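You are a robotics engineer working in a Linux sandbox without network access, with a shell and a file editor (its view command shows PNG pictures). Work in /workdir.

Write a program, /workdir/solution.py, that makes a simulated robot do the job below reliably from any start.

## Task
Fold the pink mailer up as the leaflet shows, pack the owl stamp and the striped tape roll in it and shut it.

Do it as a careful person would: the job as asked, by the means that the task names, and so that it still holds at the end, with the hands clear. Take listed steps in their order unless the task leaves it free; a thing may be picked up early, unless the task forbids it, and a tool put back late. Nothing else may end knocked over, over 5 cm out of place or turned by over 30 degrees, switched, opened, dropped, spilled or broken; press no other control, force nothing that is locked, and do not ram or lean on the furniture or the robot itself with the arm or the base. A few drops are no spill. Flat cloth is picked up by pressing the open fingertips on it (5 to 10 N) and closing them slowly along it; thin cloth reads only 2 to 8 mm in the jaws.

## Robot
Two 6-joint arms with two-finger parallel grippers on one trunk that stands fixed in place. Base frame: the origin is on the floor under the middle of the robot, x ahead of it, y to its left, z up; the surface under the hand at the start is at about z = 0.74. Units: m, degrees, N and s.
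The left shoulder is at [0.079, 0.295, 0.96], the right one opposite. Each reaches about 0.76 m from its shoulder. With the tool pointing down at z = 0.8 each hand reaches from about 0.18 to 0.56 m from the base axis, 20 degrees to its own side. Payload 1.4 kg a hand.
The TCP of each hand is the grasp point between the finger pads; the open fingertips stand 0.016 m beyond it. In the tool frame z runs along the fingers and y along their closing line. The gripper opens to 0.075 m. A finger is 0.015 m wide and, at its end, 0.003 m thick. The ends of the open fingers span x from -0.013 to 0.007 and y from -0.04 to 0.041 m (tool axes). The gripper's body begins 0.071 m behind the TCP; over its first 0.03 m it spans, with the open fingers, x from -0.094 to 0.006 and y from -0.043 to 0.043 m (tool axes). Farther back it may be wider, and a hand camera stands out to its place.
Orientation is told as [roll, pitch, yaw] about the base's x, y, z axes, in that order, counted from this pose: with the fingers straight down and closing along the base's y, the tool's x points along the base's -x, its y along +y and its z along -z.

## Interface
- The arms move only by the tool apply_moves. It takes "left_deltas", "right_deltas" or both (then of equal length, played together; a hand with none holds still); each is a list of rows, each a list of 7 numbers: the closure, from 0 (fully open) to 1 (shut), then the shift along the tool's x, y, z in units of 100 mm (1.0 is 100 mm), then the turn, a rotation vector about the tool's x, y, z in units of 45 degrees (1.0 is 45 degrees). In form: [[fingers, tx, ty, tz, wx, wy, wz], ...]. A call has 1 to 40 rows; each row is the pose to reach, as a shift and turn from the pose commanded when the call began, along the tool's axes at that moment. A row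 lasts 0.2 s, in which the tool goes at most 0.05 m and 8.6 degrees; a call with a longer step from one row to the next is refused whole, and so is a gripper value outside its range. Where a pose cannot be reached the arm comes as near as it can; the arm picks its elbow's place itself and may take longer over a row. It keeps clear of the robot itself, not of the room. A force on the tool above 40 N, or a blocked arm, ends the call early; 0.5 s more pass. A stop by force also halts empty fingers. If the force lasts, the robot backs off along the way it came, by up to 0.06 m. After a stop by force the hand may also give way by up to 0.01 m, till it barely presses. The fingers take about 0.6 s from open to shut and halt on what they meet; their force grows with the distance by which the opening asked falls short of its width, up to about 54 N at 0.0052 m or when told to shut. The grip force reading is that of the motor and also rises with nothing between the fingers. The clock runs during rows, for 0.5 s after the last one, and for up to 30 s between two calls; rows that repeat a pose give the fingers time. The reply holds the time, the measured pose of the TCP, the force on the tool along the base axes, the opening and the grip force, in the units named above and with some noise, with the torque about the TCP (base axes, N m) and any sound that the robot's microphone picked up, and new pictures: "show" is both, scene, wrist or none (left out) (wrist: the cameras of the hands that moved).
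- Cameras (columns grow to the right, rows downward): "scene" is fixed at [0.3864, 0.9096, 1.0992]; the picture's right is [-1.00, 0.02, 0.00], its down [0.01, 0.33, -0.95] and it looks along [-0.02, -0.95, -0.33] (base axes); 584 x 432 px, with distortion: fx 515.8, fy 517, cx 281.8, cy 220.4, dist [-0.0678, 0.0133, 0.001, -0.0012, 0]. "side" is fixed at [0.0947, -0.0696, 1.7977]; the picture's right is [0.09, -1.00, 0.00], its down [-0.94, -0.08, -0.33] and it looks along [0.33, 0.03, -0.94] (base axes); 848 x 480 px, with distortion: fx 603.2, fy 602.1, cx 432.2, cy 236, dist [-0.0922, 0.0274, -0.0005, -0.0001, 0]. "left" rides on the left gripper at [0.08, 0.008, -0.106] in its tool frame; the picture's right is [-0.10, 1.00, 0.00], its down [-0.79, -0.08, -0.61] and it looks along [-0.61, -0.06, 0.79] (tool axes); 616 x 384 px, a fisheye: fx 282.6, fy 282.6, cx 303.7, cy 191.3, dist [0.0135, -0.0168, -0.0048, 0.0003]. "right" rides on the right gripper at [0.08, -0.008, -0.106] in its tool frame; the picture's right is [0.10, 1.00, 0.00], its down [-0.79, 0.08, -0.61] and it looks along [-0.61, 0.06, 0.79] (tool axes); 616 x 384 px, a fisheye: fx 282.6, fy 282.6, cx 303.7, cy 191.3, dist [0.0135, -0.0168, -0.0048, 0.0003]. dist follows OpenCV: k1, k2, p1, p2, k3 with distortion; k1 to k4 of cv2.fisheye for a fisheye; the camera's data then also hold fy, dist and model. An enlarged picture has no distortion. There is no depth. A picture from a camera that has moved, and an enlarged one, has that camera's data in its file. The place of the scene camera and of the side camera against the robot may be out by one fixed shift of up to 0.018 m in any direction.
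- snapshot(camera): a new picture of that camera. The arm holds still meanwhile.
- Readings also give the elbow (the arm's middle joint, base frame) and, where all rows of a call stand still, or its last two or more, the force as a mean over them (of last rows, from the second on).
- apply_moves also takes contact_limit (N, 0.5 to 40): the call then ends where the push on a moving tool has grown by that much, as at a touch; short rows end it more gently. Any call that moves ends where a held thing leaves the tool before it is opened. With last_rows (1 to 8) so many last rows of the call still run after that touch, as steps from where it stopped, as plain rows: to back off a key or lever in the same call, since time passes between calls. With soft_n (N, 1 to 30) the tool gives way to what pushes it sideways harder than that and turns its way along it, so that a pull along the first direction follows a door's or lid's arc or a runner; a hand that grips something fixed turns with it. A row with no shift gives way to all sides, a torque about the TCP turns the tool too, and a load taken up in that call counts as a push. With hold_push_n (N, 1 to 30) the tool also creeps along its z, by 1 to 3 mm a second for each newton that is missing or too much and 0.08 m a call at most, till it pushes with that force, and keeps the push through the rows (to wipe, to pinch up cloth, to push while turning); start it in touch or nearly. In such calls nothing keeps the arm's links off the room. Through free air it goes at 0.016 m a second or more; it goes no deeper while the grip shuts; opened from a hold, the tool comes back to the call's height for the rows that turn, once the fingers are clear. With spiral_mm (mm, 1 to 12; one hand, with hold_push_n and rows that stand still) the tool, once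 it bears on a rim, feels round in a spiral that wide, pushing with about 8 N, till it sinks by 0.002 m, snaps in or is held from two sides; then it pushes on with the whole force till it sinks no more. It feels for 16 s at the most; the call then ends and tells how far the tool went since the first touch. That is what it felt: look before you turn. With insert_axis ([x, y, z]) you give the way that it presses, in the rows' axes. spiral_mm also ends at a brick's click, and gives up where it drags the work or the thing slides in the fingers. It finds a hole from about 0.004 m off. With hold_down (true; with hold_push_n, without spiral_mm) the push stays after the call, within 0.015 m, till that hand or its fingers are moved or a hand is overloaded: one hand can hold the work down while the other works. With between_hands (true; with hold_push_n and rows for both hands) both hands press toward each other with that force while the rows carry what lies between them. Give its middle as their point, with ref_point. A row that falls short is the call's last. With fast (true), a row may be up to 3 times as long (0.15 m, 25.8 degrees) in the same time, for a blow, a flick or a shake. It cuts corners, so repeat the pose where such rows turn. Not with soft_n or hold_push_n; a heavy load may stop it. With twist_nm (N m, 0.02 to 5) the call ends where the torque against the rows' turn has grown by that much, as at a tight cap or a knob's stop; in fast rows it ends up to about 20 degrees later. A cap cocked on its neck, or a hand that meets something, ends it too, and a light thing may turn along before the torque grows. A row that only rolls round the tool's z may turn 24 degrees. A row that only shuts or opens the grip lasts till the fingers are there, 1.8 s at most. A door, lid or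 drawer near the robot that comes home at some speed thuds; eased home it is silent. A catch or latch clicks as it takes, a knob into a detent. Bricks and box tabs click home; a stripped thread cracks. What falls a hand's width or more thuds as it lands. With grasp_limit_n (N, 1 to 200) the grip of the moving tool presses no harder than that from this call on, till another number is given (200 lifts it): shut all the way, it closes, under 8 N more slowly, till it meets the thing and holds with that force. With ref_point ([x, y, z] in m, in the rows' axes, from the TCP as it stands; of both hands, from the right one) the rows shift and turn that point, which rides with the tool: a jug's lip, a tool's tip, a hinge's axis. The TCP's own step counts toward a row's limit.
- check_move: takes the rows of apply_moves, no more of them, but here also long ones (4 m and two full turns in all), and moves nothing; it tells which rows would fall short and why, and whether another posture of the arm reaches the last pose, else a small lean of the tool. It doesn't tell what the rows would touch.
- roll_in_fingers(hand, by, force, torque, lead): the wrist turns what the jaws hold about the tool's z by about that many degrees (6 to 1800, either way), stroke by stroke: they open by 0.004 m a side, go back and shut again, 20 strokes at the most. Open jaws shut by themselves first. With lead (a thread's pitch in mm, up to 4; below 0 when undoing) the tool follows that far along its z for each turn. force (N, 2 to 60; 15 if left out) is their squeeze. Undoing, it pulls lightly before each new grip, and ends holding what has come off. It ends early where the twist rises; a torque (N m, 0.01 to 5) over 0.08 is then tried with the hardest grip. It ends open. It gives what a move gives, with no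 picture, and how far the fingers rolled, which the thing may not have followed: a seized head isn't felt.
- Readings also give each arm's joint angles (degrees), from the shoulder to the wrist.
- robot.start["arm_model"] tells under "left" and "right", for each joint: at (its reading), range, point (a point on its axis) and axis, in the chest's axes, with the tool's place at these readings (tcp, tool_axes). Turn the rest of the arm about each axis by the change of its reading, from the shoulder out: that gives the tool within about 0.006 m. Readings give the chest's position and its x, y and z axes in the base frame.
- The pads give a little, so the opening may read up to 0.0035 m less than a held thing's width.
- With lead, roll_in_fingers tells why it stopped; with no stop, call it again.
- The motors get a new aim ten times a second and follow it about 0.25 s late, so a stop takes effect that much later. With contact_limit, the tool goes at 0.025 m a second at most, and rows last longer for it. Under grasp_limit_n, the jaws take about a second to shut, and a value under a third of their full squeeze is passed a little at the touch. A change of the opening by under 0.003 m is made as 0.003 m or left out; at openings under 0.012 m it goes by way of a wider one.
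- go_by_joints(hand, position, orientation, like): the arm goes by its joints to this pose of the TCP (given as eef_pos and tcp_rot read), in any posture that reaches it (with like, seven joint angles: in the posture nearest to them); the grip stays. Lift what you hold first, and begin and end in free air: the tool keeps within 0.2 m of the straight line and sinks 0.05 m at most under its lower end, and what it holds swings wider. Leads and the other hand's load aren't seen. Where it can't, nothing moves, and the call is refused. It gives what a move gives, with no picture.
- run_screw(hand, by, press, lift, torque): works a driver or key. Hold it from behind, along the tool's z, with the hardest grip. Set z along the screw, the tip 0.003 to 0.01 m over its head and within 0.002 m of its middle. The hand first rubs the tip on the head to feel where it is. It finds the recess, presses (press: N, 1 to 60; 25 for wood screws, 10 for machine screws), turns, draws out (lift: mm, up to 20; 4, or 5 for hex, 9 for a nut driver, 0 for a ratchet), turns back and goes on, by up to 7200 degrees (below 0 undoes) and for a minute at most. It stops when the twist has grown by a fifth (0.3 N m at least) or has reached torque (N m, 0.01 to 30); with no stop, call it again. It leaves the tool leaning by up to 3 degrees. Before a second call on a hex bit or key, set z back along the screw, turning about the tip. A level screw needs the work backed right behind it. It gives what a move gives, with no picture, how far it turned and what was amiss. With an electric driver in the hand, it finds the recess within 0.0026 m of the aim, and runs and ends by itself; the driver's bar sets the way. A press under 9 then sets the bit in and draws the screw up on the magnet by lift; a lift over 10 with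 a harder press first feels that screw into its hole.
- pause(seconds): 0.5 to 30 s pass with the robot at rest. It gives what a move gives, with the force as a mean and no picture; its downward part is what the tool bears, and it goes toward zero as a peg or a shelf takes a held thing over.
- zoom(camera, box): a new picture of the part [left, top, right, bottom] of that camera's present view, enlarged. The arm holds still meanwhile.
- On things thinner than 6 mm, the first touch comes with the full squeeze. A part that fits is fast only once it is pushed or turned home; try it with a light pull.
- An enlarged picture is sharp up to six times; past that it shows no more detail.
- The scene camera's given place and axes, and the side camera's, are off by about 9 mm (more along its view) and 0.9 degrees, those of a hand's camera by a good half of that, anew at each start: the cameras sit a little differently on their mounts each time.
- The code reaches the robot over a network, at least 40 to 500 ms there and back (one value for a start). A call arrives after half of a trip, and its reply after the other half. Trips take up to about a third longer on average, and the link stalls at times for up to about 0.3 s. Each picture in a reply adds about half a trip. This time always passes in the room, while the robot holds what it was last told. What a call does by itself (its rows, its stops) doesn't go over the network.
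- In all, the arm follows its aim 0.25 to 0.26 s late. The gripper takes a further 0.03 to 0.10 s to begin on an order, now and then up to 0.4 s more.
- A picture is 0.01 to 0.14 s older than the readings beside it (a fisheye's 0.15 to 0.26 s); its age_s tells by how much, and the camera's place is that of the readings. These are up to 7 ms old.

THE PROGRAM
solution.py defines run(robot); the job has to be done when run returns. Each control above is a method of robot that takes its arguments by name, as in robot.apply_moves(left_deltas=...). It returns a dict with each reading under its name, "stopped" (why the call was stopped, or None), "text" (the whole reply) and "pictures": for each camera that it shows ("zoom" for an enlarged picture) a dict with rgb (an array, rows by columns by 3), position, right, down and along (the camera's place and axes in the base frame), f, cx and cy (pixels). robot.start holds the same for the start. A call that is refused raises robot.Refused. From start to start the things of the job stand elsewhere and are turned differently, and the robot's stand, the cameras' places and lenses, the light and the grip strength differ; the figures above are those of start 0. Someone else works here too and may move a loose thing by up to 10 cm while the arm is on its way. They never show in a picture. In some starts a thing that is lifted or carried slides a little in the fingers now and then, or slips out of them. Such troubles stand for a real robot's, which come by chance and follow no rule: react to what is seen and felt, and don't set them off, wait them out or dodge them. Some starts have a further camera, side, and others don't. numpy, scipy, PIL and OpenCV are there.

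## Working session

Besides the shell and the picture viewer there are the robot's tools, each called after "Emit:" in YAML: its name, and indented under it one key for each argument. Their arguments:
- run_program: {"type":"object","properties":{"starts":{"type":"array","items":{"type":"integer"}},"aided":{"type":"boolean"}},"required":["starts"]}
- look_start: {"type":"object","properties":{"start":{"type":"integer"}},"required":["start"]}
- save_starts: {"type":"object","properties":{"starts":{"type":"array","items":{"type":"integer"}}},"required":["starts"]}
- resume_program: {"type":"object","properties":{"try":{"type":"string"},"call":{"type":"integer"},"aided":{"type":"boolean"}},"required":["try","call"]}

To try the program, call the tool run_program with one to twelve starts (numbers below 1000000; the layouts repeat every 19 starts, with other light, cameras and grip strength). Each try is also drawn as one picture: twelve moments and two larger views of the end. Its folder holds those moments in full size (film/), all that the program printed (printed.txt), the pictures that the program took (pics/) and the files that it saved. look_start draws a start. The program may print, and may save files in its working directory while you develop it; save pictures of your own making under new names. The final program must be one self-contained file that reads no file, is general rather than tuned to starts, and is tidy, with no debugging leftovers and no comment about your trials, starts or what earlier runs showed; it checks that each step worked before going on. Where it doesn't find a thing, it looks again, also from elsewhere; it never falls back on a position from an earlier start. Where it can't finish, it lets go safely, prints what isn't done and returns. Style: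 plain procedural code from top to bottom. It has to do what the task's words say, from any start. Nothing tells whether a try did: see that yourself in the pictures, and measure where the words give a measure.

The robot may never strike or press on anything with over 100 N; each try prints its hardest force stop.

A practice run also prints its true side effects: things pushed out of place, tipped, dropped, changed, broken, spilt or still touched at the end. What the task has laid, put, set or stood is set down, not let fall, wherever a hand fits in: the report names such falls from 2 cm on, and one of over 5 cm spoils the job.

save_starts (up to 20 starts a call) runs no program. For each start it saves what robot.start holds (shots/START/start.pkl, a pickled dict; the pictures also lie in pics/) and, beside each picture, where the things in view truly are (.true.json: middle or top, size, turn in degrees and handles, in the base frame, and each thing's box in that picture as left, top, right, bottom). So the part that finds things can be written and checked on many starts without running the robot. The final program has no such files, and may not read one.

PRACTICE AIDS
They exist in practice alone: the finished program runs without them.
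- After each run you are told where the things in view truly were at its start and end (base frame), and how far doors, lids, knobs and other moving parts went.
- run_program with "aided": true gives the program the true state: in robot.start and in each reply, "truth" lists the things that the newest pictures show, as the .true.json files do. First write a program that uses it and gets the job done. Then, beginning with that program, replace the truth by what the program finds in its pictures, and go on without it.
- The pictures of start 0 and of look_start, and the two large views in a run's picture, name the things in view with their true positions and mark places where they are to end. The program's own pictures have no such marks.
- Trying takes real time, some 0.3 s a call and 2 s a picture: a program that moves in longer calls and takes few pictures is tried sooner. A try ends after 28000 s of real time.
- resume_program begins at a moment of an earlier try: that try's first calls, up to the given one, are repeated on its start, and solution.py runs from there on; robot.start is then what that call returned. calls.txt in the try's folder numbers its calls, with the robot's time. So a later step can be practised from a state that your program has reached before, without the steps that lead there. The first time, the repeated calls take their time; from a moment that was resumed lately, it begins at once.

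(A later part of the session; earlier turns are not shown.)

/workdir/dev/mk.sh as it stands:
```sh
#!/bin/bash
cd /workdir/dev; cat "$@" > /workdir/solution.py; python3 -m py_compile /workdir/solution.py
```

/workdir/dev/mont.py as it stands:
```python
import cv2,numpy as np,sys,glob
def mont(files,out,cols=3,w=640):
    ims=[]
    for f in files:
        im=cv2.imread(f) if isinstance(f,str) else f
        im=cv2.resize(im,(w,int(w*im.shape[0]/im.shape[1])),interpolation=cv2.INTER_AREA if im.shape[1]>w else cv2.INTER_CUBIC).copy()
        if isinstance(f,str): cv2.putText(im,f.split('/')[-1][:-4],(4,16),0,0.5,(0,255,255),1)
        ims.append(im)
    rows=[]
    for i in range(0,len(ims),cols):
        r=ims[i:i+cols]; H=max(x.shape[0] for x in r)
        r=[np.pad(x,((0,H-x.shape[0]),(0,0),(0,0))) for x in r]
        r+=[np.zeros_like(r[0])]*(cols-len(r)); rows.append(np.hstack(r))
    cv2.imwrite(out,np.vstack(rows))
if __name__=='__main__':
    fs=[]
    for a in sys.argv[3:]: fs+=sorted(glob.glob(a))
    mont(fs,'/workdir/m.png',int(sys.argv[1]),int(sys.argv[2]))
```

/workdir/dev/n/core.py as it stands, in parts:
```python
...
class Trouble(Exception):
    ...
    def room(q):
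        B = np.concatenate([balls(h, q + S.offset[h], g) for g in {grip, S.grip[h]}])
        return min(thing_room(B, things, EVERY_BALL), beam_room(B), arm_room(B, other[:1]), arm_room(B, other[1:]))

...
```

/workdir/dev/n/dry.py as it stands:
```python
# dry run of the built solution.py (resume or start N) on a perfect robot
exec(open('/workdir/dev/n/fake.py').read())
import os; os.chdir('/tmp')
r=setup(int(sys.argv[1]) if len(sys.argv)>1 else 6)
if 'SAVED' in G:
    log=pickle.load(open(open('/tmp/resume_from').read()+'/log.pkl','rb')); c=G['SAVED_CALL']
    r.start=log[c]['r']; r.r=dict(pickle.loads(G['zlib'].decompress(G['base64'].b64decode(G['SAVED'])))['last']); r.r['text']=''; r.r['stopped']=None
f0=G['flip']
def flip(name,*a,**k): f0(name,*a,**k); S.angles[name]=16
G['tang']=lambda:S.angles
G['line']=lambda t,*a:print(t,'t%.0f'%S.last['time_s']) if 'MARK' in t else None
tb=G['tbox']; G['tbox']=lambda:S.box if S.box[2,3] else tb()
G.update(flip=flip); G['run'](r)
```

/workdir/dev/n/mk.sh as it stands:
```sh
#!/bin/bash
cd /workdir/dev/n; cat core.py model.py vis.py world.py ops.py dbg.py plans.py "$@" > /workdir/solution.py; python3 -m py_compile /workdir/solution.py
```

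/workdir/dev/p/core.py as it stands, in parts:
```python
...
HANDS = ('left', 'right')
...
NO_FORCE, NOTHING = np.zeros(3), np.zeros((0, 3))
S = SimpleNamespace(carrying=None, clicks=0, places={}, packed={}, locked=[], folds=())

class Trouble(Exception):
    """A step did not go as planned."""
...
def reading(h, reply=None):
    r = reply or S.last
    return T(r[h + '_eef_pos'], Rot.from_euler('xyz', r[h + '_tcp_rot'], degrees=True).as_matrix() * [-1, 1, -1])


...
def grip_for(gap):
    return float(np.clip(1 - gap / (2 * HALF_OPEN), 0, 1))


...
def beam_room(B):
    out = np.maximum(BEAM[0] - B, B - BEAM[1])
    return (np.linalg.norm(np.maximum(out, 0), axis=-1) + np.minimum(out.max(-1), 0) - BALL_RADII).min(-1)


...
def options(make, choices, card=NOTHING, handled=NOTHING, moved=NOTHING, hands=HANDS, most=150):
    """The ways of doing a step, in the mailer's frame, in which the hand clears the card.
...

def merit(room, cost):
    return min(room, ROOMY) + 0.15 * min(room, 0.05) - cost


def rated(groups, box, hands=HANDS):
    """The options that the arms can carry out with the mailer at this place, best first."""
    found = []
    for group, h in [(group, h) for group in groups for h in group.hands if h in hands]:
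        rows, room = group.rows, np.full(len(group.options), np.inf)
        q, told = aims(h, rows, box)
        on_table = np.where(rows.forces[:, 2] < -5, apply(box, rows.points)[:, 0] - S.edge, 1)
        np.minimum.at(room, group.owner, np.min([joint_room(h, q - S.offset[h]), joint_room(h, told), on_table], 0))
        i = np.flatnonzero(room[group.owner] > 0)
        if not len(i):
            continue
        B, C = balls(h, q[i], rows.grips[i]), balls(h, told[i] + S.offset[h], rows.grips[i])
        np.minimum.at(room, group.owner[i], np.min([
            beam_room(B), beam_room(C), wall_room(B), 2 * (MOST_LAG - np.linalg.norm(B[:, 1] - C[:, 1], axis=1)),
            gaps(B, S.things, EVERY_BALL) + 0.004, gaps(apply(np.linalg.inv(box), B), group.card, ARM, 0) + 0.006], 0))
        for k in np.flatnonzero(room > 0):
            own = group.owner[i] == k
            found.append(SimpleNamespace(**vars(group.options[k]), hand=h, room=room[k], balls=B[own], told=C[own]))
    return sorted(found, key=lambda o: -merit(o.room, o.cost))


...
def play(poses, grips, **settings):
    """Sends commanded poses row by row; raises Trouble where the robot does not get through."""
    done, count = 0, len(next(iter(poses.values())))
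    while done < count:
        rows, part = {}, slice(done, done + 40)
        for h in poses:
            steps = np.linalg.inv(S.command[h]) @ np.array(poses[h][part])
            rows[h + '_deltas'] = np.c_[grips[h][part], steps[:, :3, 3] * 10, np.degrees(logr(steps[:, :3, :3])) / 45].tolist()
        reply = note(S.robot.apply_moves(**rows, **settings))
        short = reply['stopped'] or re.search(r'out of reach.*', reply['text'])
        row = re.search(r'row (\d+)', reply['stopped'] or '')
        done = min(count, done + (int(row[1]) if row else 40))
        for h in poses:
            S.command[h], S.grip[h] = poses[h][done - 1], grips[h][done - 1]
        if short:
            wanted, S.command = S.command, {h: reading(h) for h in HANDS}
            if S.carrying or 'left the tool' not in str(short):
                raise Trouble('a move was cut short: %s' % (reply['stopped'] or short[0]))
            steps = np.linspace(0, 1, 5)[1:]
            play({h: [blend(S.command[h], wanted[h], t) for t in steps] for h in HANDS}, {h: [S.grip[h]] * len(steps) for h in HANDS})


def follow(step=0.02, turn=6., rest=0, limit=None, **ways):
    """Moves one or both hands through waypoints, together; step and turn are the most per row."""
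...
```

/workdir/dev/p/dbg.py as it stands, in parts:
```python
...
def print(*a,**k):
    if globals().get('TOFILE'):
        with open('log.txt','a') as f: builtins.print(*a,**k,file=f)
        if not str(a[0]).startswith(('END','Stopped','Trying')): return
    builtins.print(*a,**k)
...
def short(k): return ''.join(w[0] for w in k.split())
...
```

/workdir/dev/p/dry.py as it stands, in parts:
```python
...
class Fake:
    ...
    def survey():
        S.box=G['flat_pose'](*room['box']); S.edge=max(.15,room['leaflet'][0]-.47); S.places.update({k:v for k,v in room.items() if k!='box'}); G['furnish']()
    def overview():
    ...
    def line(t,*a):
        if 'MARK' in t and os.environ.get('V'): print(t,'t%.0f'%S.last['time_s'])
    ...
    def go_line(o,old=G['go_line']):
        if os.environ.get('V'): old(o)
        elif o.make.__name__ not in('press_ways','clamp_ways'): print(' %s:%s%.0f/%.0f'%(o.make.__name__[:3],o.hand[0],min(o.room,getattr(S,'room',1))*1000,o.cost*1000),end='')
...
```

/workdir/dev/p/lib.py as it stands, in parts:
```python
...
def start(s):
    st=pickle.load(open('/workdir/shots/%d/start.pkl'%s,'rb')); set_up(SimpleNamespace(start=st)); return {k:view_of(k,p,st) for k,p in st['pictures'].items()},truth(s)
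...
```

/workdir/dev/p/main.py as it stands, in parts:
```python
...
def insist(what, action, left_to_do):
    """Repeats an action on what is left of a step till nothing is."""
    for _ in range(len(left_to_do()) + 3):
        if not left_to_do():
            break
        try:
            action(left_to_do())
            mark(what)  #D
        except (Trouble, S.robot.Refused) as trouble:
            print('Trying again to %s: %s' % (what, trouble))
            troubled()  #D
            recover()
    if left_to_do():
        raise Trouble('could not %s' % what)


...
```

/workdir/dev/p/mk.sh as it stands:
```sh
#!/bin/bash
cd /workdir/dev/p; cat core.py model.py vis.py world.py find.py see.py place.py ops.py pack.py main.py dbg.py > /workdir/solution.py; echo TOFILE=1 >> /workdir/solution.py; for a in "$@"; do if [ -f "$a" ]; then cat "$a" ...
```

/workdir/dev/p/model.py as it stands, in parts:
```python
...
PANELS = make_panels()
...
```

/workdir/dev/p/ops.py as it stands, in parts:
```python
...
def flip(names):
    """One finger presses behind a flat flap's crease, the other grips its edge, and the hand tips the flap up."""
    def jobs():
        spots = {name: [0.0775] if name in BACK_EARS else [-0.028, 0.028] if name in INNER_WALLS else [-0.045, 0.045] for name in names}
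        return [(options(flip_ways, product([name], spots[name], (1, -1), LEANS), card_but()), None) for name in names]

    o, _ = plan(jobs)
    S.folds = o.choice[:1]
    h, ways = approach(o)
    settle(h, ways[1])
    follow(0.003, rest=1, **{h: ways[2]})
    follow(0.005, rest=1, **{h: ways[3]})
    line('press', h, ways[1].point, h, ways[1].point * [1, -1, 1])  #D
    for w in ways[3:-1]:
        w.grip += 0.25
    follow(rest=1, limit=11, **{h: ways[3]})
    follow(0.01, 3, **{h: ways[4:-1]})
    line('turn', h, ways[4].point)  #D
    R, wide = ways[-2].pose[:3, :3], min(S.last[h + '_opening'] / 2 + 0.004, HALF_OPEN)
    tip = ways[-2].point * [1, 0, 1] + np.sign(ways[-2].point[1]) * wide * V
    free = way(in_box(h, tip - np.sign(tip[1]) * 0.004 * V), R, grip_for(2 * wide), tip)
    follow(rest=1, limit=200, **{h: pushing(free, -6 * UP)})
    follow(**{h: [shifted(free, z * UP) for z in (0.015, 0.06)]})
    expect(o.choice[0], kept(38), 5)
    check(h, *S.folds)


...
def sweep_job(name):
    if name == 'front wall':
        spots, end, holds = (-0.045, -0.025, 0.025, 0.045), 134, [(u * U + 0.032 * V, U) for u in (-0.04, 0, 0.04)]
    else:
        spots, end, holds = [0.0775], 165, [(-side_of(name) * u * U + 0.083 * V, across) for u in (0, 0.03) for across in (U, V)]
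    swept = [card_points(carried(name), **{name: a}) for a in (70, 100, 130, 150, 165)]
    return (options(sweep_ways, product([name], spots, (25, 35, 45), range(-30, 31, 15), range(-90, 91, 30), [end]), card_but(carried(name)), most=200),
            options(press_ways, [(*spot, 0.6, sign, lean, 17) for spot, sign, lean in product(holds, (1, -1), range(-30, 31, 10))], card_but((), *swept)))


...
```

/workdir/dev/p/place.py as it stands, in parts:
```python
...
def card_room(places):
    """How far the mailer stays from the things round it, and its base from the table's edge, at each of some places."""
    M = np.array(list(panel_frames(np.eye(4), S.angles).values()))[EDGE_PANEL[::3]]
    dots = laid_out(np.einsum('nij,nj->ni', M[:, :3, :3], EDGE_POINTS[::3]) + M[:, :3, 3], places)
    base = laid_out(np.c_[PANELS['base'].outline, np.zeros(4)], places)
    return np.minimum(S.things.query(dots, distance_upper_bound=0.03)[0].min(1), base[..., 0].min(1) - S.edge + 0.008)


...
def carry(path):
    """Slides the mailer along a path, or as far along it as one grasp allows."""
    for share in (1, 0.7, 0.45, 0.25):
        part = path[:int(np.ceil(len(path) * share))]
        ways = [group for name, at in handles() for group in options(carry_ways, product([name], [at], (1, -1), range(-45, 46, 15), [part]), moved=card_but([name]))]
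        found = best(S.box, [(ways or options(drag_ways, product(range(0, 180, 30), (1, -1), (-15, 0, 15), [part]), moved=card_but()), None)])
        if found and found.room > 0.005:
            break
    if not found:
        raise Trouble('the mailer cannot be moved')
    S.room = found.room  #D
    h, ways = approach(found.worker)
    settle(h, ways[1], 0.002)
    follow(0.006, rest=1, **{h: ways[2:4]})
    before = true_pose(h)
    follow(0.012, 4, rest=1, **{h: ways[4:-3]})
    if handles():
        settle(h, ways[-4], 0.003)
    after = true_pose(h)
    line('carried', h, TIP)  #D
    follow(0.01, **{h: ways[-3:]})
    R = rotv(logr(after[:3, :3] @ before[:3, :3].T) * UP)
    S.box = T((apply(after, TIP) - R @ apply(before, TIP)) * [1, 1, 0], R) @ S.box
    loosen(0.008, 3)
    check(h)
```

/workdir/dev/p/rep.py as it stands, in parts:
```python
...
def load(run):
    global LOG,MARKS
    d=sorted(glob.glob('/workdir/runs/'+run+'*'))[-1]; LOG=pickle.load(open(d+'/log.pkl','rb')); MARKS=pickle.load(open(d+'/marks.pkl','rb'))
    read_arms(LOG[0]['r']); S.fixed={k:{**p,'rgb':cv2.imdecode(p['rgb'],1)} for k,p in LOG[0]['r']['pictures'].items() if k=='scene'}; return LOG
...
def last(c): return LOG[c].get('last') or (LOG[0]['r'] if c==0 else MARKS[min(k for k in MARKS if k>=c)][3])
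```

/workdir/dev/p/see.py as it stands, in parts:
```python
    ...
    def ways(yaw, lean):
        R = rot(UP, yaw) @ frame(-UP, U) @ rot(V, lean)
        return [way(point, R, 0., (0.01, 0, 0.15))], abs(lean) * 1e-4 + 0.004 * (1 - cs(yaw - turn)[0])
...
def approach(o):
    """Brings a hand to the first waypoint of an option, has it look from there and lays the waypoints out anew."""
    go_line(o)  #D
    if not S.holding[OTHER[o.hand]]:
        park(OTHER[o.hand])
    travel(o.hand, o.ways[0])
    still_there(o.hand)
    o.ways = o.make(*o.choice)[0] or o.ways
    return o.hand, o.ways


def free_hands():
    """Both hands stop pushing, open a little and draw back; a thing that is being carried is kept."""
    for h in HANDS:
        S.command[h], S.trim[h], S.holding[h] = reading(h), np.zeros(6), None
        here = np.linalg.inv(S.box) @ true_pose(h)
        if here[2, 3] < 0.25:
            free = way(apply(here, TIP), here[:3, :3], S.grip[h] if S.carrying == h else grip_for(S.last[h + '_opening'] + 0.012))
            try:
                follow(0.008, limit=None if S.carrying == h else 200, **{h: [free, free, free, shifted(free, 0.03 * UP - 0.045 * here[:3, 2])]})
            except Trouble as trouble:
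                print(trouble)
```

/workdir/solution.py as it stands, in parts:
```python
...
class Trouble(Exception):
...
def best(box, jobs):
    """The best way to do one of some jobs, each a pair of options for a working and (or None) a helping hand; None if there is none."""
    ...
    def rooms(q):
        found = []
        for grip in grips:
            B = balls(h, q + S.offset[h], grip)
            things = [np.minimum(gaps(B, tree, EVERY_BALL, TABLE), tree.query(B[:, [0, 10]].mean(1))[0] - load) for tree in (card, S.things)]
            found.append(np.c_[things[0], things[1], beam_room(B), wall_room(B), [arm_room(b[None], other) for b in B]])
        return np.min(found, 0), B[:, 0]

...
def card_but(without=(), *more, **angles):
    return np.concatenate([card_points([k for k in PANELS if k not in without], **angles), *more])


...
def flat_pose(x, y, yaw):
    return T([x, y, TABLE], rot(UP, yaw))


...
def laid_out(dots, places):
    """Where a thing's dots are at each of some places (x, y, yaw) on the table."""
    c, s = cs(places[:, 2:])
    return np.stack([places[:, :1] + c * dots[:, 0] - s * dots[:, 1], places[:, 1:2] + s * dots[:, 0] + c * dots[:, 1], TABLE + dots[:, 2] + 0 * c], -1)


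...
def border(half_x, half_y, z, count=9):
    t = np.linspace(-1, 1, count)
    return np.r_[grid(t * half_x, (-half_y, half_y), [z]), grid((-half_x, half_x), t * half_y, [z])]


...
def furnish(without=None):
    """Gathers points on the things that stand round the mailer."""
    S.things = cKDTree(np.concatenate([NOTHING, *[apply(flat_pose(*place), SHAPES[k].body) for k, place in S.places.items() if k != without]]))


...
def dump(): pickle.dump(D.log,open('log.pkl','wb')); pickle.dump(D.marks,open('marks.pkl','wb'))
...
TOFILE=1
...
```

```bash
cd /workdir/dev/p; python3 - <<'E'
import re
def sub(f,a,b):
    s=open(f).read(); assert s.count(a)==1,(f,a,s.count(a)); open(f,'w').write(s.replace(a,b))
sub('core.py',"""        short = reply['stopped'] or re.search(r'out of reach.*', reply['text'])
        row = re.search(r'row (\\d+)', reply['stopped'] or '')
""","""        row = re.search(r'row (\\d+)', reply['stopped'] or '')
""")
sub('core.py',"""        if short:
            wanted, S.command = S.command, {h: reading(h) for h in HANDS}
            if S.carrying or 'left the tool' not in str(short):
                raise Trouble('a move was cut short: %s' % (reply['stopped'] or short[0]))
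""","""        if max(map(float, re.findall(r'short by ([\\d.]+) m', reply['text'])), default=0) > 0.012:
            raise Trouble('a pose is out of reach')
        if reply['stopped']:
            wanted, S.command = S.command, {h: reading(h) for h in HANDS}
            if S.carrying or 'left the tool' not in reply['stopped']:
                raise Trouble('a move was cut short: %s' % reply['stopped'])
""")
sub('core.py',"beam_room(B), beam_room(C), wall","beam_room(B), beam_room(C) - 0.008, wall")
sub('core.py',"""            own = group.owner[i] == k
            found.append(SimpleNamespace(**vars(group.options[k]), hand=h, room=room[k], balls=B[own], told=C[own]))
""","""            own, o = group.owner[i] == k, group.options[k]
            cost = o.cost + 0.003 * S.tried.count(label(h, o))
            found.append(SimpleNamespace(**{**vars(o), 'cost': cost}, hand=h, room=room[k], balls=B[own], told=C[own]))
""")
sub('core.py',"""def merit(room, cost):""","""def label(h, o):
    return h, *filter(np.isscalar, o.choice)


def merit(room, cost):""")
sub('core.py',"locked=[], folds=())","locked=[], folds=(), tried=[])")
sub('see.py',"""    go_line(o)  #D
    if not S.holding""","""    go_line(o)  #D
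    if o.make in (flip_ways, sweep_ways, curl_ways, side_ways):
        S.tried.append(label(o.hand, o))
    if not S.holding""")
sub('see.py',"S.command[h], S.trim[h], S.holding[h] = reading(h), np.zeros(6), None","S.trim[h], S.holding[h] = np.zeros(6), None")
sub('ops.py',"""    for w in ways[3:-1]:
        w.grip += 0.25
    follow(rest=1, limit=11, **{h: ways[3]})
    follow(0.01, 3, **{h: ways[4:-1]})
""","""    ways[3].grip += 0.25
    follow(rest=1, limit=11, **{h: ways[3]})
    line('grip', h, ways[4].point)  #D
    length = PANELS[o.choice[0]].length
    for w, gap in zip(ways[4:-1], np.interp(range(8), [0, 4, 7], [S.last[h + '_opening'] - 0.0015, length - 0.004, length - 0.006])):
        w.grip = grip_for(gap)
    follow(0.02, 6.5, limit=20, **{h: ways[4:-1]})
""")
sub('main.py',"for _ in range(len(left_to_do()) + 3):","S.tried = []\n    for _ in range(2 * len(left_to_do()) + 4):")
E
./mk.sh; export OMP_NUM_THREADS=1 OPENBLAS_NUM_THREADS=1; (V=1 timeout 300 python3 dry.py 15 > /tmp/d15.txt &  V=1 timeout 300 python3 dry.py 18 > /tmp/d18.txt; wait); cut -c1-200 /tmp/d15.txt /tmp/d18.txt; python3 -c "
import pickle; r=pickle.load(open('rooms.pkl','rb')); print(r[15]); print(r[18])"
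```

```text
=== start 15
  go left room 18/18 cost 2 [-7 48 90 22 92 15] flip_ways left back ear 0.078 -1 -20
== MARK lift the back ears cpu1 t19
  move [0.494 0.222 -68] -> [0.407 0.269 -68] room 21 cost 0/0 n242 from None
  go left room 46/46 cost 0 [12 63 60 57 90 -86] drag_ways 60 -1 0
  go left room 18/18 cost 0 [11 72 43 67 93 33] flip_ways right back ear 0.078 1 0
== MARK lift the back ears cpu4 t54
  move [0.409 0.267 -67.986] -> [0.414 0.206 -67.986] room 34 cost 16/11 n46 from None
  go left room 64/64 cost 0 [-1 52 82 47 90 21] drag_ways 0 1 0
  go left room 62/33 cost 0 [2 55 75 50 90 24] press_ways [-0.03 0.083 0] [1 0 0] 0.6 1 0 17
  go right room 33/33 cost 16 [30 78 45 23 63 68] sweep_ways right back ear 0.078 35 -30 -30 165
== MARK fold the back ears cpu20 t110
  move [0.414 0.208 -67.998] -> [0.461 0.153 -18.749] room 10 cost 17/11 n228 from None
  go left room 18/18 cost 1 [22 44 93 21 111 39] carry_ways right back ear 0.078 1 -30
  move [0.461 0.153 -18.749] -> [0.49 0.138 -8.117] room 18 cost 18/11 n65 from 10 cost 17
Trying again to fold the back ears: the mailer cannot be moved
  move [0.461 0.153 -18.749] -> [0.49 0.138 -8.117] room 18 cost 18/11 n65 from 10 cost 17
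Trying again to fold the back ears: the mailer cannot be moved
  move [0.461 0.153 -18.749] -> [0.49 0.138 -8.117] room 18 cost 18/11 n65 from 10 cost 17
Trying again to fold the back ears: the mailer cannot be moved
  move [0.461 0.153 -18.749] -> [0.49 0.138 -8.117] room 18 cost 18/11 n65 from 10 cost 17
Trying again to fold the back ears: the mailer cannot be moved
STOP
END cpu73 ['fold the back ears'] troubles 4
MARK end t142
sim 142 real 72
=== start 18
  go left room 13/13 cost 2 [-10 40 105 15 95 23] flip_ways left back ear 0.078 -1 -20
== MARK lift the back ears cpu1 t20
Trying again to lift the back ears: no room for the hands
Trying again to lift the back ears: no room for the hands
Trying again to lift the back ears: no room for the hands
Trying again to lift the back ears: no room for the hands
STOP
END cpu16 ['lift the back ears'] troubles 4
MARK end t24
sim 24 real 16
{'leaflet': array([0.78559487, 0.18659554, 7.11647552]), 'box': array([  0.494,   0.222, -68.   ]), 'tray': array([  0.5029446 ,  -0.09924596, -63.08387824]), 'tape roll': array([ 5.40248355e-01, -7.82835629e-02,  1.35849810e+02]), 'owl stamp': array([  0.46792609,  -0.1170903 , -58.60212827])}
{'leaflet': array([  0.79820448,   0.22273494, -11.03993131]), 'box': array([  0.471,   0.235, -57.   ]), 'tray': array([ 0.48614717, -0.17160197, 19.73972475]), 'tape roll': array([ 0.49973305, -0.20984177, 48.23934247]), 'owl stamp': array([ 4.72594641e-01, -1.33326432e-01, -1.55075789e+02])}
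```

```bash
cd /workdir/dev/p; cat > edges.py <<'E'
import pickle,numpy as np
from types import SimpleNamespace
src=open('/workdir/solution.py').read(); rooms=pickle.load(open('rooms.pkl','rb')); E={}
for n in range(19):
    G={}; exec(src,G); S=G['S']; st=pickle.load(open('/workdir/shots/%d/start.pkl'%n,'rb'))
    G['_set_up'](SimpleNamespace(start=st)); S.box=G['flat_pose'](*rooms[n]['box'])
    vs=[G['view_of'](k,p,st) for k,p in st['pictures'].items()]
    E[n]=G['table_edge'](vs); print(n,np.round(rooms[n]['box'],3),'edge %.3f'%E[n],'noside %.3f'%G['table_edge']([v for v in vs if v.name!='side']),'leaf %.3f'%rooms[n]['leaflet'][0])
pickle.dump(E,open('edges.pkl','wb'))
E
OMP_NUM_THREADS=1 python3 edges.py; cd /workdir; python3 dev/mont.py 2 800 shots/15/pics/*side.png shots/18/pics/*side.png shots/15/pics/*scene.png shots/18/pics/*scene.png
```

```text
0 [0.367 0.23 -63] edge 0.182 noside 0.182 leaf 0.629
1 [0.333 0.11 -109] edge 0.213 noside 0.213 leaf 0.690
2 [0.302 0.109 -70] edge 0.132 noside 0.132 leaf 0.591
3 [0.279 0.13 -88] edge 0.144 noside 0.144 leaf 0.633
4 [0.31 0.173 -79] edge 0.190 noside 0.190 leaf 0.709
5 [0.28 0.142 -58] edge 0.140 noside 0.160 leaf 0.649
6 [0.419 0.116 -105] edge 0.239 noside 0.234 leaf 0.757
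7 [0.35 0.21 -52] edge 0.205 noside 0.200 leaf 0.677
8 [0.391 0.113 -68] edge 0.261 noside 0.246 leaf 0.705
9 [0.307 0.123 -111] edge 0.177 noside 0.177 leaf 0.597
10 [0.347 0.149 -29] edge 0.147 noside 0.162 leaf 0.636
11 [0.326 0.053 -104] edge 0.201 noside 0.201 leaf 0.645
12 [0.329 0.221 -109] edge 0.199 noside 0.199 leaf 0.661
13 [0.291 0.225 -147] edge 0.136 noside 0.136 leaf 0.614
14 [0.441 0.222 -114] edge 0.306 noside 0.306 leaf 0.769
15 [0.494 0.222 -68] edge 0.294 noside 0.304 leaf 0.786
16 [0.31 0.209 -97] edge 0.155 noside 0.155 leaf 0.618
17 [0.25 0.225 -73] edge 0.150 noside 0.150 leaf 0.586
18 [0.471 0.235 -57] edge 0.296 noside 0.291 leaf 0.798
```

View /workdir/m.png

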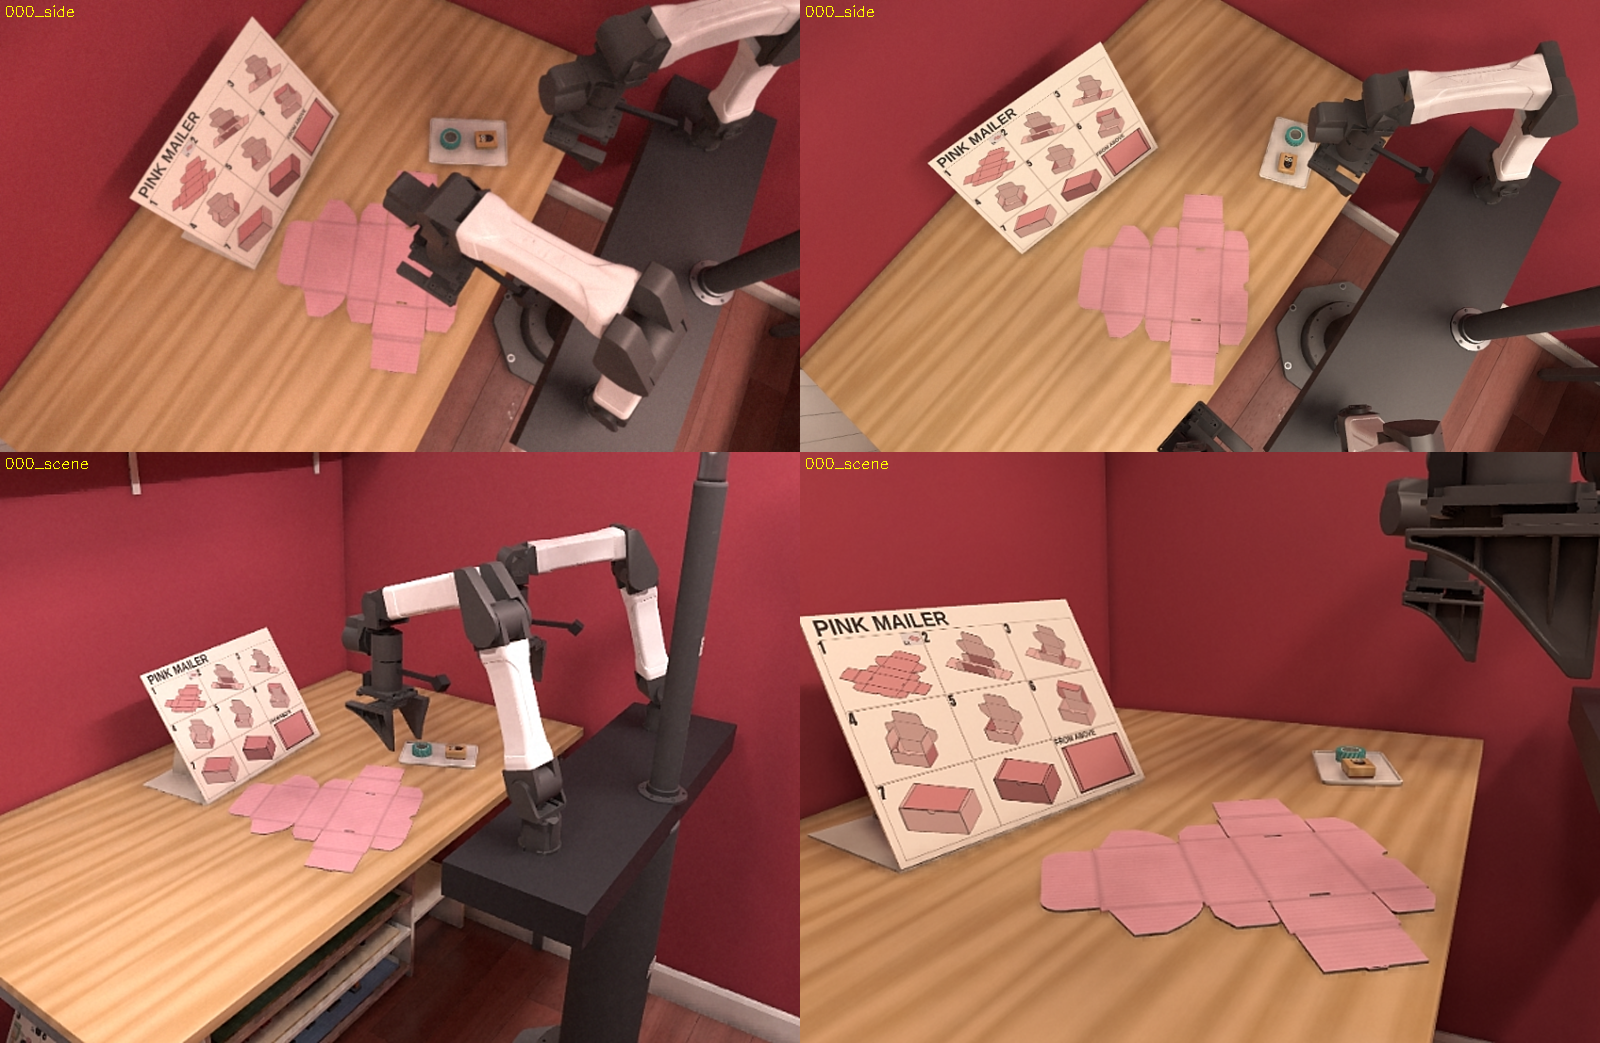

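```bash
cd /workdir/dev/p; sed -i "s/S.edge=max(.15,room\['leaflet'\]\[0\]-.47)/S.edge=pickle.load(open('\/workdir\/dev\/p\/edges.pkl','rb'))[n]/" dry.py; export OMP_NUM_THREADS=1 OPENBLAS_NUM_THREADS=1; (timeout 400 python3 dry.py 15 14 > /tmp/d15.txt &  timeout 400 python3 dry.py 18 8 > /tmp/d18.txt; wait); cut -c1-200 /tmp/d15.txt /tmp/d18.txt
```

```text
=== start 15
 fli:l18/2  move [0.494 0.222 -68] -> [0.386 0.206 -68] room 24 cost 0/0 n162 from None
 dra:l46/0 fli:l21/0 swe:r41/14  move [0.39 0.207 -68.018] -> [0.461 0.153 -18.749] room 10 cost 17/11 n300 from None
 car:l18/1  move [0.461 0.153 -18.749] -> [0.49 0.138 -8.117] room 18 cost 18/11 n78 from 10 cost 17
Trying again to fold the back ears: the mailer cannot be moved
  move [0.461 0.153 -18.749] -> [0.49 0.138 -8.117] room 18 cost 18/11 n78 from 10 cost 17
Trying again to fold the back ears: the mailer cannot be moved
  move [0.461 0.153 -18.749] -> [0.49 0.138 -8.117] room 18 cost 18/11 n78 from 10 cost 17
Trying again to fold the back ears: the mailer cannot be moved
  move [0.461 0.153 -18.749] -> [0.49 0.138 -8.117] room 18 cost 18/11 n78 from 10 cost 17
Trying again to fold the back ears: the mailer cannot be moved
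STOP
END cpu60 ['fold the back ears'] troubles 4
sim 126 real 60
=== start 14
 fli:l41/1  move [0.441 0.222 -114] -> [0.415 0.205 -114] room 21 cost 0/0 n49 from 5 cost 1
 dra:l54/0 fli:l20/0 swe:r38/11  move [0.415 0.206 -114.006] -> [0.378 0.079 -91.038] room 11 cost 13/11 n141 from None
 car:l60/0 swe:l11/11 fli:l47/4  move [0.378 0.079 -91.038] -> [0.437 0.149 -110.336] room 43 cost 4/0 n32 from 8 cost 2
 car:l79/0 fli:l43/4  move [0.437 0.149 -110.336] -> [0.423 0.137 -52.551] room 38 cost 2/0 n183 from None
 car:l79/0 fli:l38/2 rai:l26/7 swe:r29/13 cur:r26/0 cur:l17/3 rai:l22/4 sid:r22/5  move [0.423 0.137 -52.551] -> [0.389 0.132 -83.644] room 24 cost 10/4 n4 from None
 car:l72/0 sid:l24/4  move [0.389 0.132 -83.644] -> [0.428 0.13 -122.259] room 21 cost 2/2 n176 from 1 cost 8
 car:l60/0 pic:r9/2 put:r21/2 pic:r22/3 put:r22/8  move [0.428 0.13 -122.259] -> [0.389 0.132 -83.644] room 40 cost 5/0 n31 from None
 car:l60/0 cur:r40/0 cur:l32/0 ben:r32/7 clo:l21/3END cpu104 ['shut the lid'] troubles 0
sim 992 real 45
=== start 18
 fli:l13/2  move [0.471 0.235 -57] -> [0.398 0.204 -57] room 7 cost 0/0 n288 from None
 dra:l53/0  move [0.4 0.205 -57.012] -> [0.398 0.254 -57.012] room 20 cost 0/0 n235 from 4 cost 0
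 dra:l73/0 fli:l20/0  move [0.398 0.253 -57.001] -> [0.398 0.172 -57.001] room 41 cost 18/11 n93 from None
 dra:l73/0 swe:r41/18  move [0.397 0.175 -57.02] -> [0.424 0.106 -28.299] room 1 cost 16/11 n227 from None
 car:r69/3  move [0.424 0.106 -28.299] -> [0.473 0.078 -13.217] room 18 cost 15/11 n186 from 1 cost 16
 car:r8/3  move [0.449 0.092 -20.758] -> [0.49 0.113 -6.057] room 22 cost 16/11 n172 from 12 cost 17
Trying again to fold the back ears: the mailer cannot be moved
  move [0.449 0.092 -20.758] -> [0.49 0.113 -6.057] room 22 cost 16/11 n172 from 12 cost 17
Trying again to fold the back ears: the mailer cannot be moved
  move [0.449 0.092 -20.758] -> [0.49 0.113 -6.057] room 22 cost 16/11 n172 from 12 cost 17
Trying again to fold the back ears: the mailer cannot be moved
  move [0.449 0.092 -20.758] -> [0.49 0.113 -6.057] room 22 cost 16/11 n172 from 12 cost 17
Trying again to fold the back ears: the mailer cannot be moved
STOP
END cpu116 ['fold the back ears'] troubles 4
sim 157 real 117
=== start 8
 fli:l15/2  move [0.391 0.113 -68] -> [0.354 0.16 -68] room 20 cost 0/0 n244 from None
 dra:l65/0 fli:l19/0 swe:r56/13  move [0.356 0.158 -67.992] -> [0.334 0.087 -82.96] room 28 cost 12/11 n101 from None
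 car:l75/0 swe:l28/11 fli:l16/4 fli:r20/9  move [0.334 0.087 -82.96] -> [0.357 0.093 -69.693] room 34 cost 2/0 n35 from 1 cost 1
 car:l74/0 fli:l34/2  move [0.357 0.093 -69.693] -> [0.378 0.107 -48.283] room 20 cost 0/0 n110 from 16 cost 15
 car:l77/0 rai:l20/0 swe:r28/13  move [0.378 0.107 -48.283] -> [0.389 0.132 -83.644] room 51 cost 5/0 n2 from 25 cost 16
 car:l75/0 cur:r51/0 cur:l20/0 rai:r29/4 sid:l29/4 sid:r24/4  move [0.389 0.132 -83.644] -> [0.368 0.155 -120.488] room 26 cost 2/0 n238 from 1 cost 8
 car:l53/0 pic:r26/2 put:r26/2 pic:r26/3 put:r27/8  move [0.368 0.155 -120.488] -> [0.352 0.131 -83.131] room 33 cost 4/0 n68 from None
 car:l53/0 cur:r33/0 cur:l43/0 ben:r21/5 clo:l23/3END cpu155 ['shut the lid'] troubles 0
sim 966 real 39
```

```bash
cd /workdir/dev/p; python3 - <<'E'
def sub(f,a,b):
    s=open(f).read(); assert s.count(a)==1,(f,a,s.count(a)); open(f,'w').write(s.replace(a,b))
sub('place.py',"""    base = laid_out(np.c_[PANELS['base'].outline, np.zeros(4)], places)
    return np.minimum(S.things.query(dots, distance_upper_bound=0.03)[0].min(1), base[..., 0].min(1) - S.edge + 0.008)
""","""    base = laid_out(border(0.088, 0.052, 0, 2) if S.angles['back wall'] > 20 else border(0.06, 0.05, 0, 2) + 0.055 * V, places)
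    return np.minimum(S.things.query(dots, distance_upper_bound=0.03)[0].min(1), base[..., 0].min(1) - S.edge + 0.008)
""")
sub('ops.py',"for u in (0, 0.03) for across in (U, V)]","for u in (0.01, 0.03, 0.05) for across in (U, V)]")
sub('place.py',"""        found = best(S.box, [(ways or options(drag_ways, product(range(0, 180, 30), (1, -1), (-15, 0, 15), [part]), moved=card_but()), None)])
""","""        found = best(S.box, [(ways or options(drag_ways, product(range(0, 180, 30), (1, -1), (-15, 0, 15), [part]), moved=card_but()), None)])
""")
E
./mk.sh; cat > feas.py <<'E'
import sys,pickle,numpy as np
from types import SimpleNamespace
src=open('/workdir/solution.py').read(); rooms=pickle.load(open('rooms.pkl','rb')); E=pickle.load(open('edges.pkl','rb'))
n=int(sys.argv[1]); exec(src); st=pickle.load(open('/workdir/shots/%d/start.pkl'%n,'rb'))
_set_up(SimpleNamespace(start=st)); S.edge=E[n]; S.places.update({k:v for k,v in rooms[n].items() if k!='box'}); furnish(); TOFILE=0
S.angles['left back ear']=16; S.angles['right back ear']=90
jobs=[sweep_job('left back ear')]
for yaw in (-170,-150,-130,-110,-90,-70,-50,-30,-10,10):
    print('yaw',yaw)
    for x in (.46,.42,.38,.34,.30):
        row=''
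        for y in np.arange(.32,-.05,-.04):
            if card_room(np.array([[x,y,yaw]]))[0]<0.01: row+='   .  '; continue
            f=best(flat_pose(x,y,yaw),jobs); row+=' %s%2.0f/%2.0f'%(f.worker.hand[0],f.room*1000,f.cost*1000) if f else '   -  '
        if '/' in row: print(' %.2f'%x,row)
E
export OMP_NUM_THREADS=1 OPENBLAS_NUM_THREADS=1; (python3 feas.py 15 > /tmp/f15 & python3 feas.py 18 > /tmp/f18; wait); echo '      y .32 .28 ... -.04'; cat /tmp/f15 /tmp/f18
```

```text
      y .32 .28 ... -.04
yaw -170
yaw -150
yaw -130
 0.34    -     -     -   l20/17   .     .     .     .     .     .  
yaw -110
 0.34    -     -     -     -   l31/14   .     .     .     .     .  
yaw -90
 0.34    -     -     -     -   l 2/13   .     .     .     .     .  
 0.30    -     -     -     -   l20/16 l33/12   .     .     .     .  
yaw -70
yaw -50
yaw -30
yaw -10
 0.46    -     -     -     -   r10/17   .     .     .     .     .  
 0.42    -     -     -     -     -   r 0/17   .     .     .     .  
yaw 10
 0.46    -     -     -   r22/16 r23/16 r22/15   .     .     .     .  
yaw -170
yaw -150
yaw -130
 0.38    -     -     -     -   l21/19   .     .     .     .     .  
 0.34    -     -     -   l20/17 l25/15   .     .     .     .     .  
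yaw -110
 0.42    -     -     -     -     -   l 3/18   .     .     .     .  
 0.38    -     -     -     -   l 8/17   .     .     .     .     .  
 0.34    -     -     -     -   l31/14 l36/14   .     .     .     .  
yaw -90
 0.34    -     -     -     -   l 2/13 l30/12 l32/12   .     .     .  
 0.30    -     -     -     -   l20/16 l33/12 l37/11   .     .     .  
yaw -70
yaw -50
yaw -30
yaw -10
 0.46    -     -     -     -   r10/17 r13/15 r23/18   .     .     .  
 0.42    -     -     -     -     -   r 0/17 r 8/16   .     .     .  
yaw 10
 0.46    -     -     -   r22/16 r23/16 r22/15 r21/15   .     .     .  
```

```bash
cd /workdir/dev/p; export OMP_NUM_THREADS=1 OPENBLAS_NUM_THREADS=1; (timeout 400 python3 dry.py 15  > /tmp/d15.txt &  timeout 400 python3 dry.py 18 > /tmp/d18.txt; wait); cut -c1-200 /tmp/d15.txt /tmp/d18.txt
```

```text
=== start 15
 fli:l18/2  move [0.494 0.222 -68] -> [0.383 0.191 -68] room 20 cost 0/0 n153 from None
 dra:l46/0 fli:l19/0 swe:r51/16  move [0.388 0.193 -68.025] -> [0.326 0.127 -91.488] room 32 cost 12/11 n80 from None
 car:l78/0 swe:l32/11 fli:l25/9  move [0.326 0.127 -91.488] -> [0.36 0.178 -61.678] room 32 cost 2/0 n58 from None
 car:l73/0 fli:l32/2  move [0.36 0.178 -61.678] -> [0.393 0.216 -94.305] room 43 cost 4/0 n78 from 12 cost 4
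 car:l52/0 fli:l43/4  move [0.393 0.216 -94.305] -> [0.415 0.225 -128.302] room 22 cost 7/0 n218 from None
 car:l78/0 rai:r22/7  move [0.415 0.225 -128.302] -> [0.41 0.125 -131.973] room 23 cost 13/12 n119 from None
 car:l85/0 swe:l23/11 cur:l19/0  move [0.41 0.125 -131.973] -> [0.383 0.168 -92.223] room 32 cost 4/0 n20 from 1 cost 16
 car:l49/0 cur:r32/0 rai:r26/4 sid:l26/4 sid:r23/4  move [0.383 0.168 -92.223] -> [0.428 0.13 -122.259] room 21 cost 2/0 n178 from 12 cost 8
 car:l60/0 pic:r21/2 put:r21/2 pic:r22/3 put:r22/8  move [0.428 0.13 -122.259] -> [0.389 0.132 -83.644] room 40 cost 5/0 n33 from None
 car:l60/0 cur:r40/0 cur:l32/0 ben:r31/7 clo:l21/3END cpu62 ['shut the lid'] troubles 0
sim 1034 real 62
=== start 18
 fli:l13/2  move [0.471 0.235 -57] -> [0.397 0.194 -57] room 4 cost 0/0 n280 from None
 dra:l53/0  move [0.398 0.196 -57.016] -> [0.361 0.205 -57.016] room 21 cost 0/0 n214 from None
 dra:l74/0 fli:l21/0 swe:r39/16  move [0.362 0.205 -57.015] -> [0.326 0.127 -91.488] room 32 cost 12/11 n127 from None
 car:l48/0 swe:l32/11 fli:l25/9  move [0.326 0.127 -91.488] -> [0.372 0.144 -58.039] room 42 cost 2/0 n88 from None
 car:l73/0 fli:l42/2 fli:r12/2  move [0.372 0.144 -58.039] -> [0.374 0.146 -41.394] room 20 cost 0/0 n74 from 24 cost 15
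 car:l82/0 rai:l20/0 swe:r29/13  move [0.374 0.146 -41.394] -> [0.406 0.149 -86.784] room 51 cost 5/0 n5 from 5 cost 22
 car:l75/0 cur:r51/0 cur:l13/0 rai:r27/4 sid:l27/4 sid:r18/5  move [0.406 0.149 -86.784] -> [0.428 0.13 -122.259] room 21 cost 2/0 n203 from 4 cost 8
 car:l60/0 pic:r21/2 put:r21/2 pic:r22/3 put:r22/8  move [0.428 0.13 -122.259] -> [0.389 0.132 -83.644] room 40 cost 5/0 n33 from None
 car:l60/0 cur:r40/0 cur:l32/0 ben:r31/7 clo:l21/3END cpu48 ['shut the lid'] troubles 0
sim 1000 real 48
```

```bash
cd /workdir/dev/p; ./mk.sh "TROUBLES=6"
```

```text
(no output)
```

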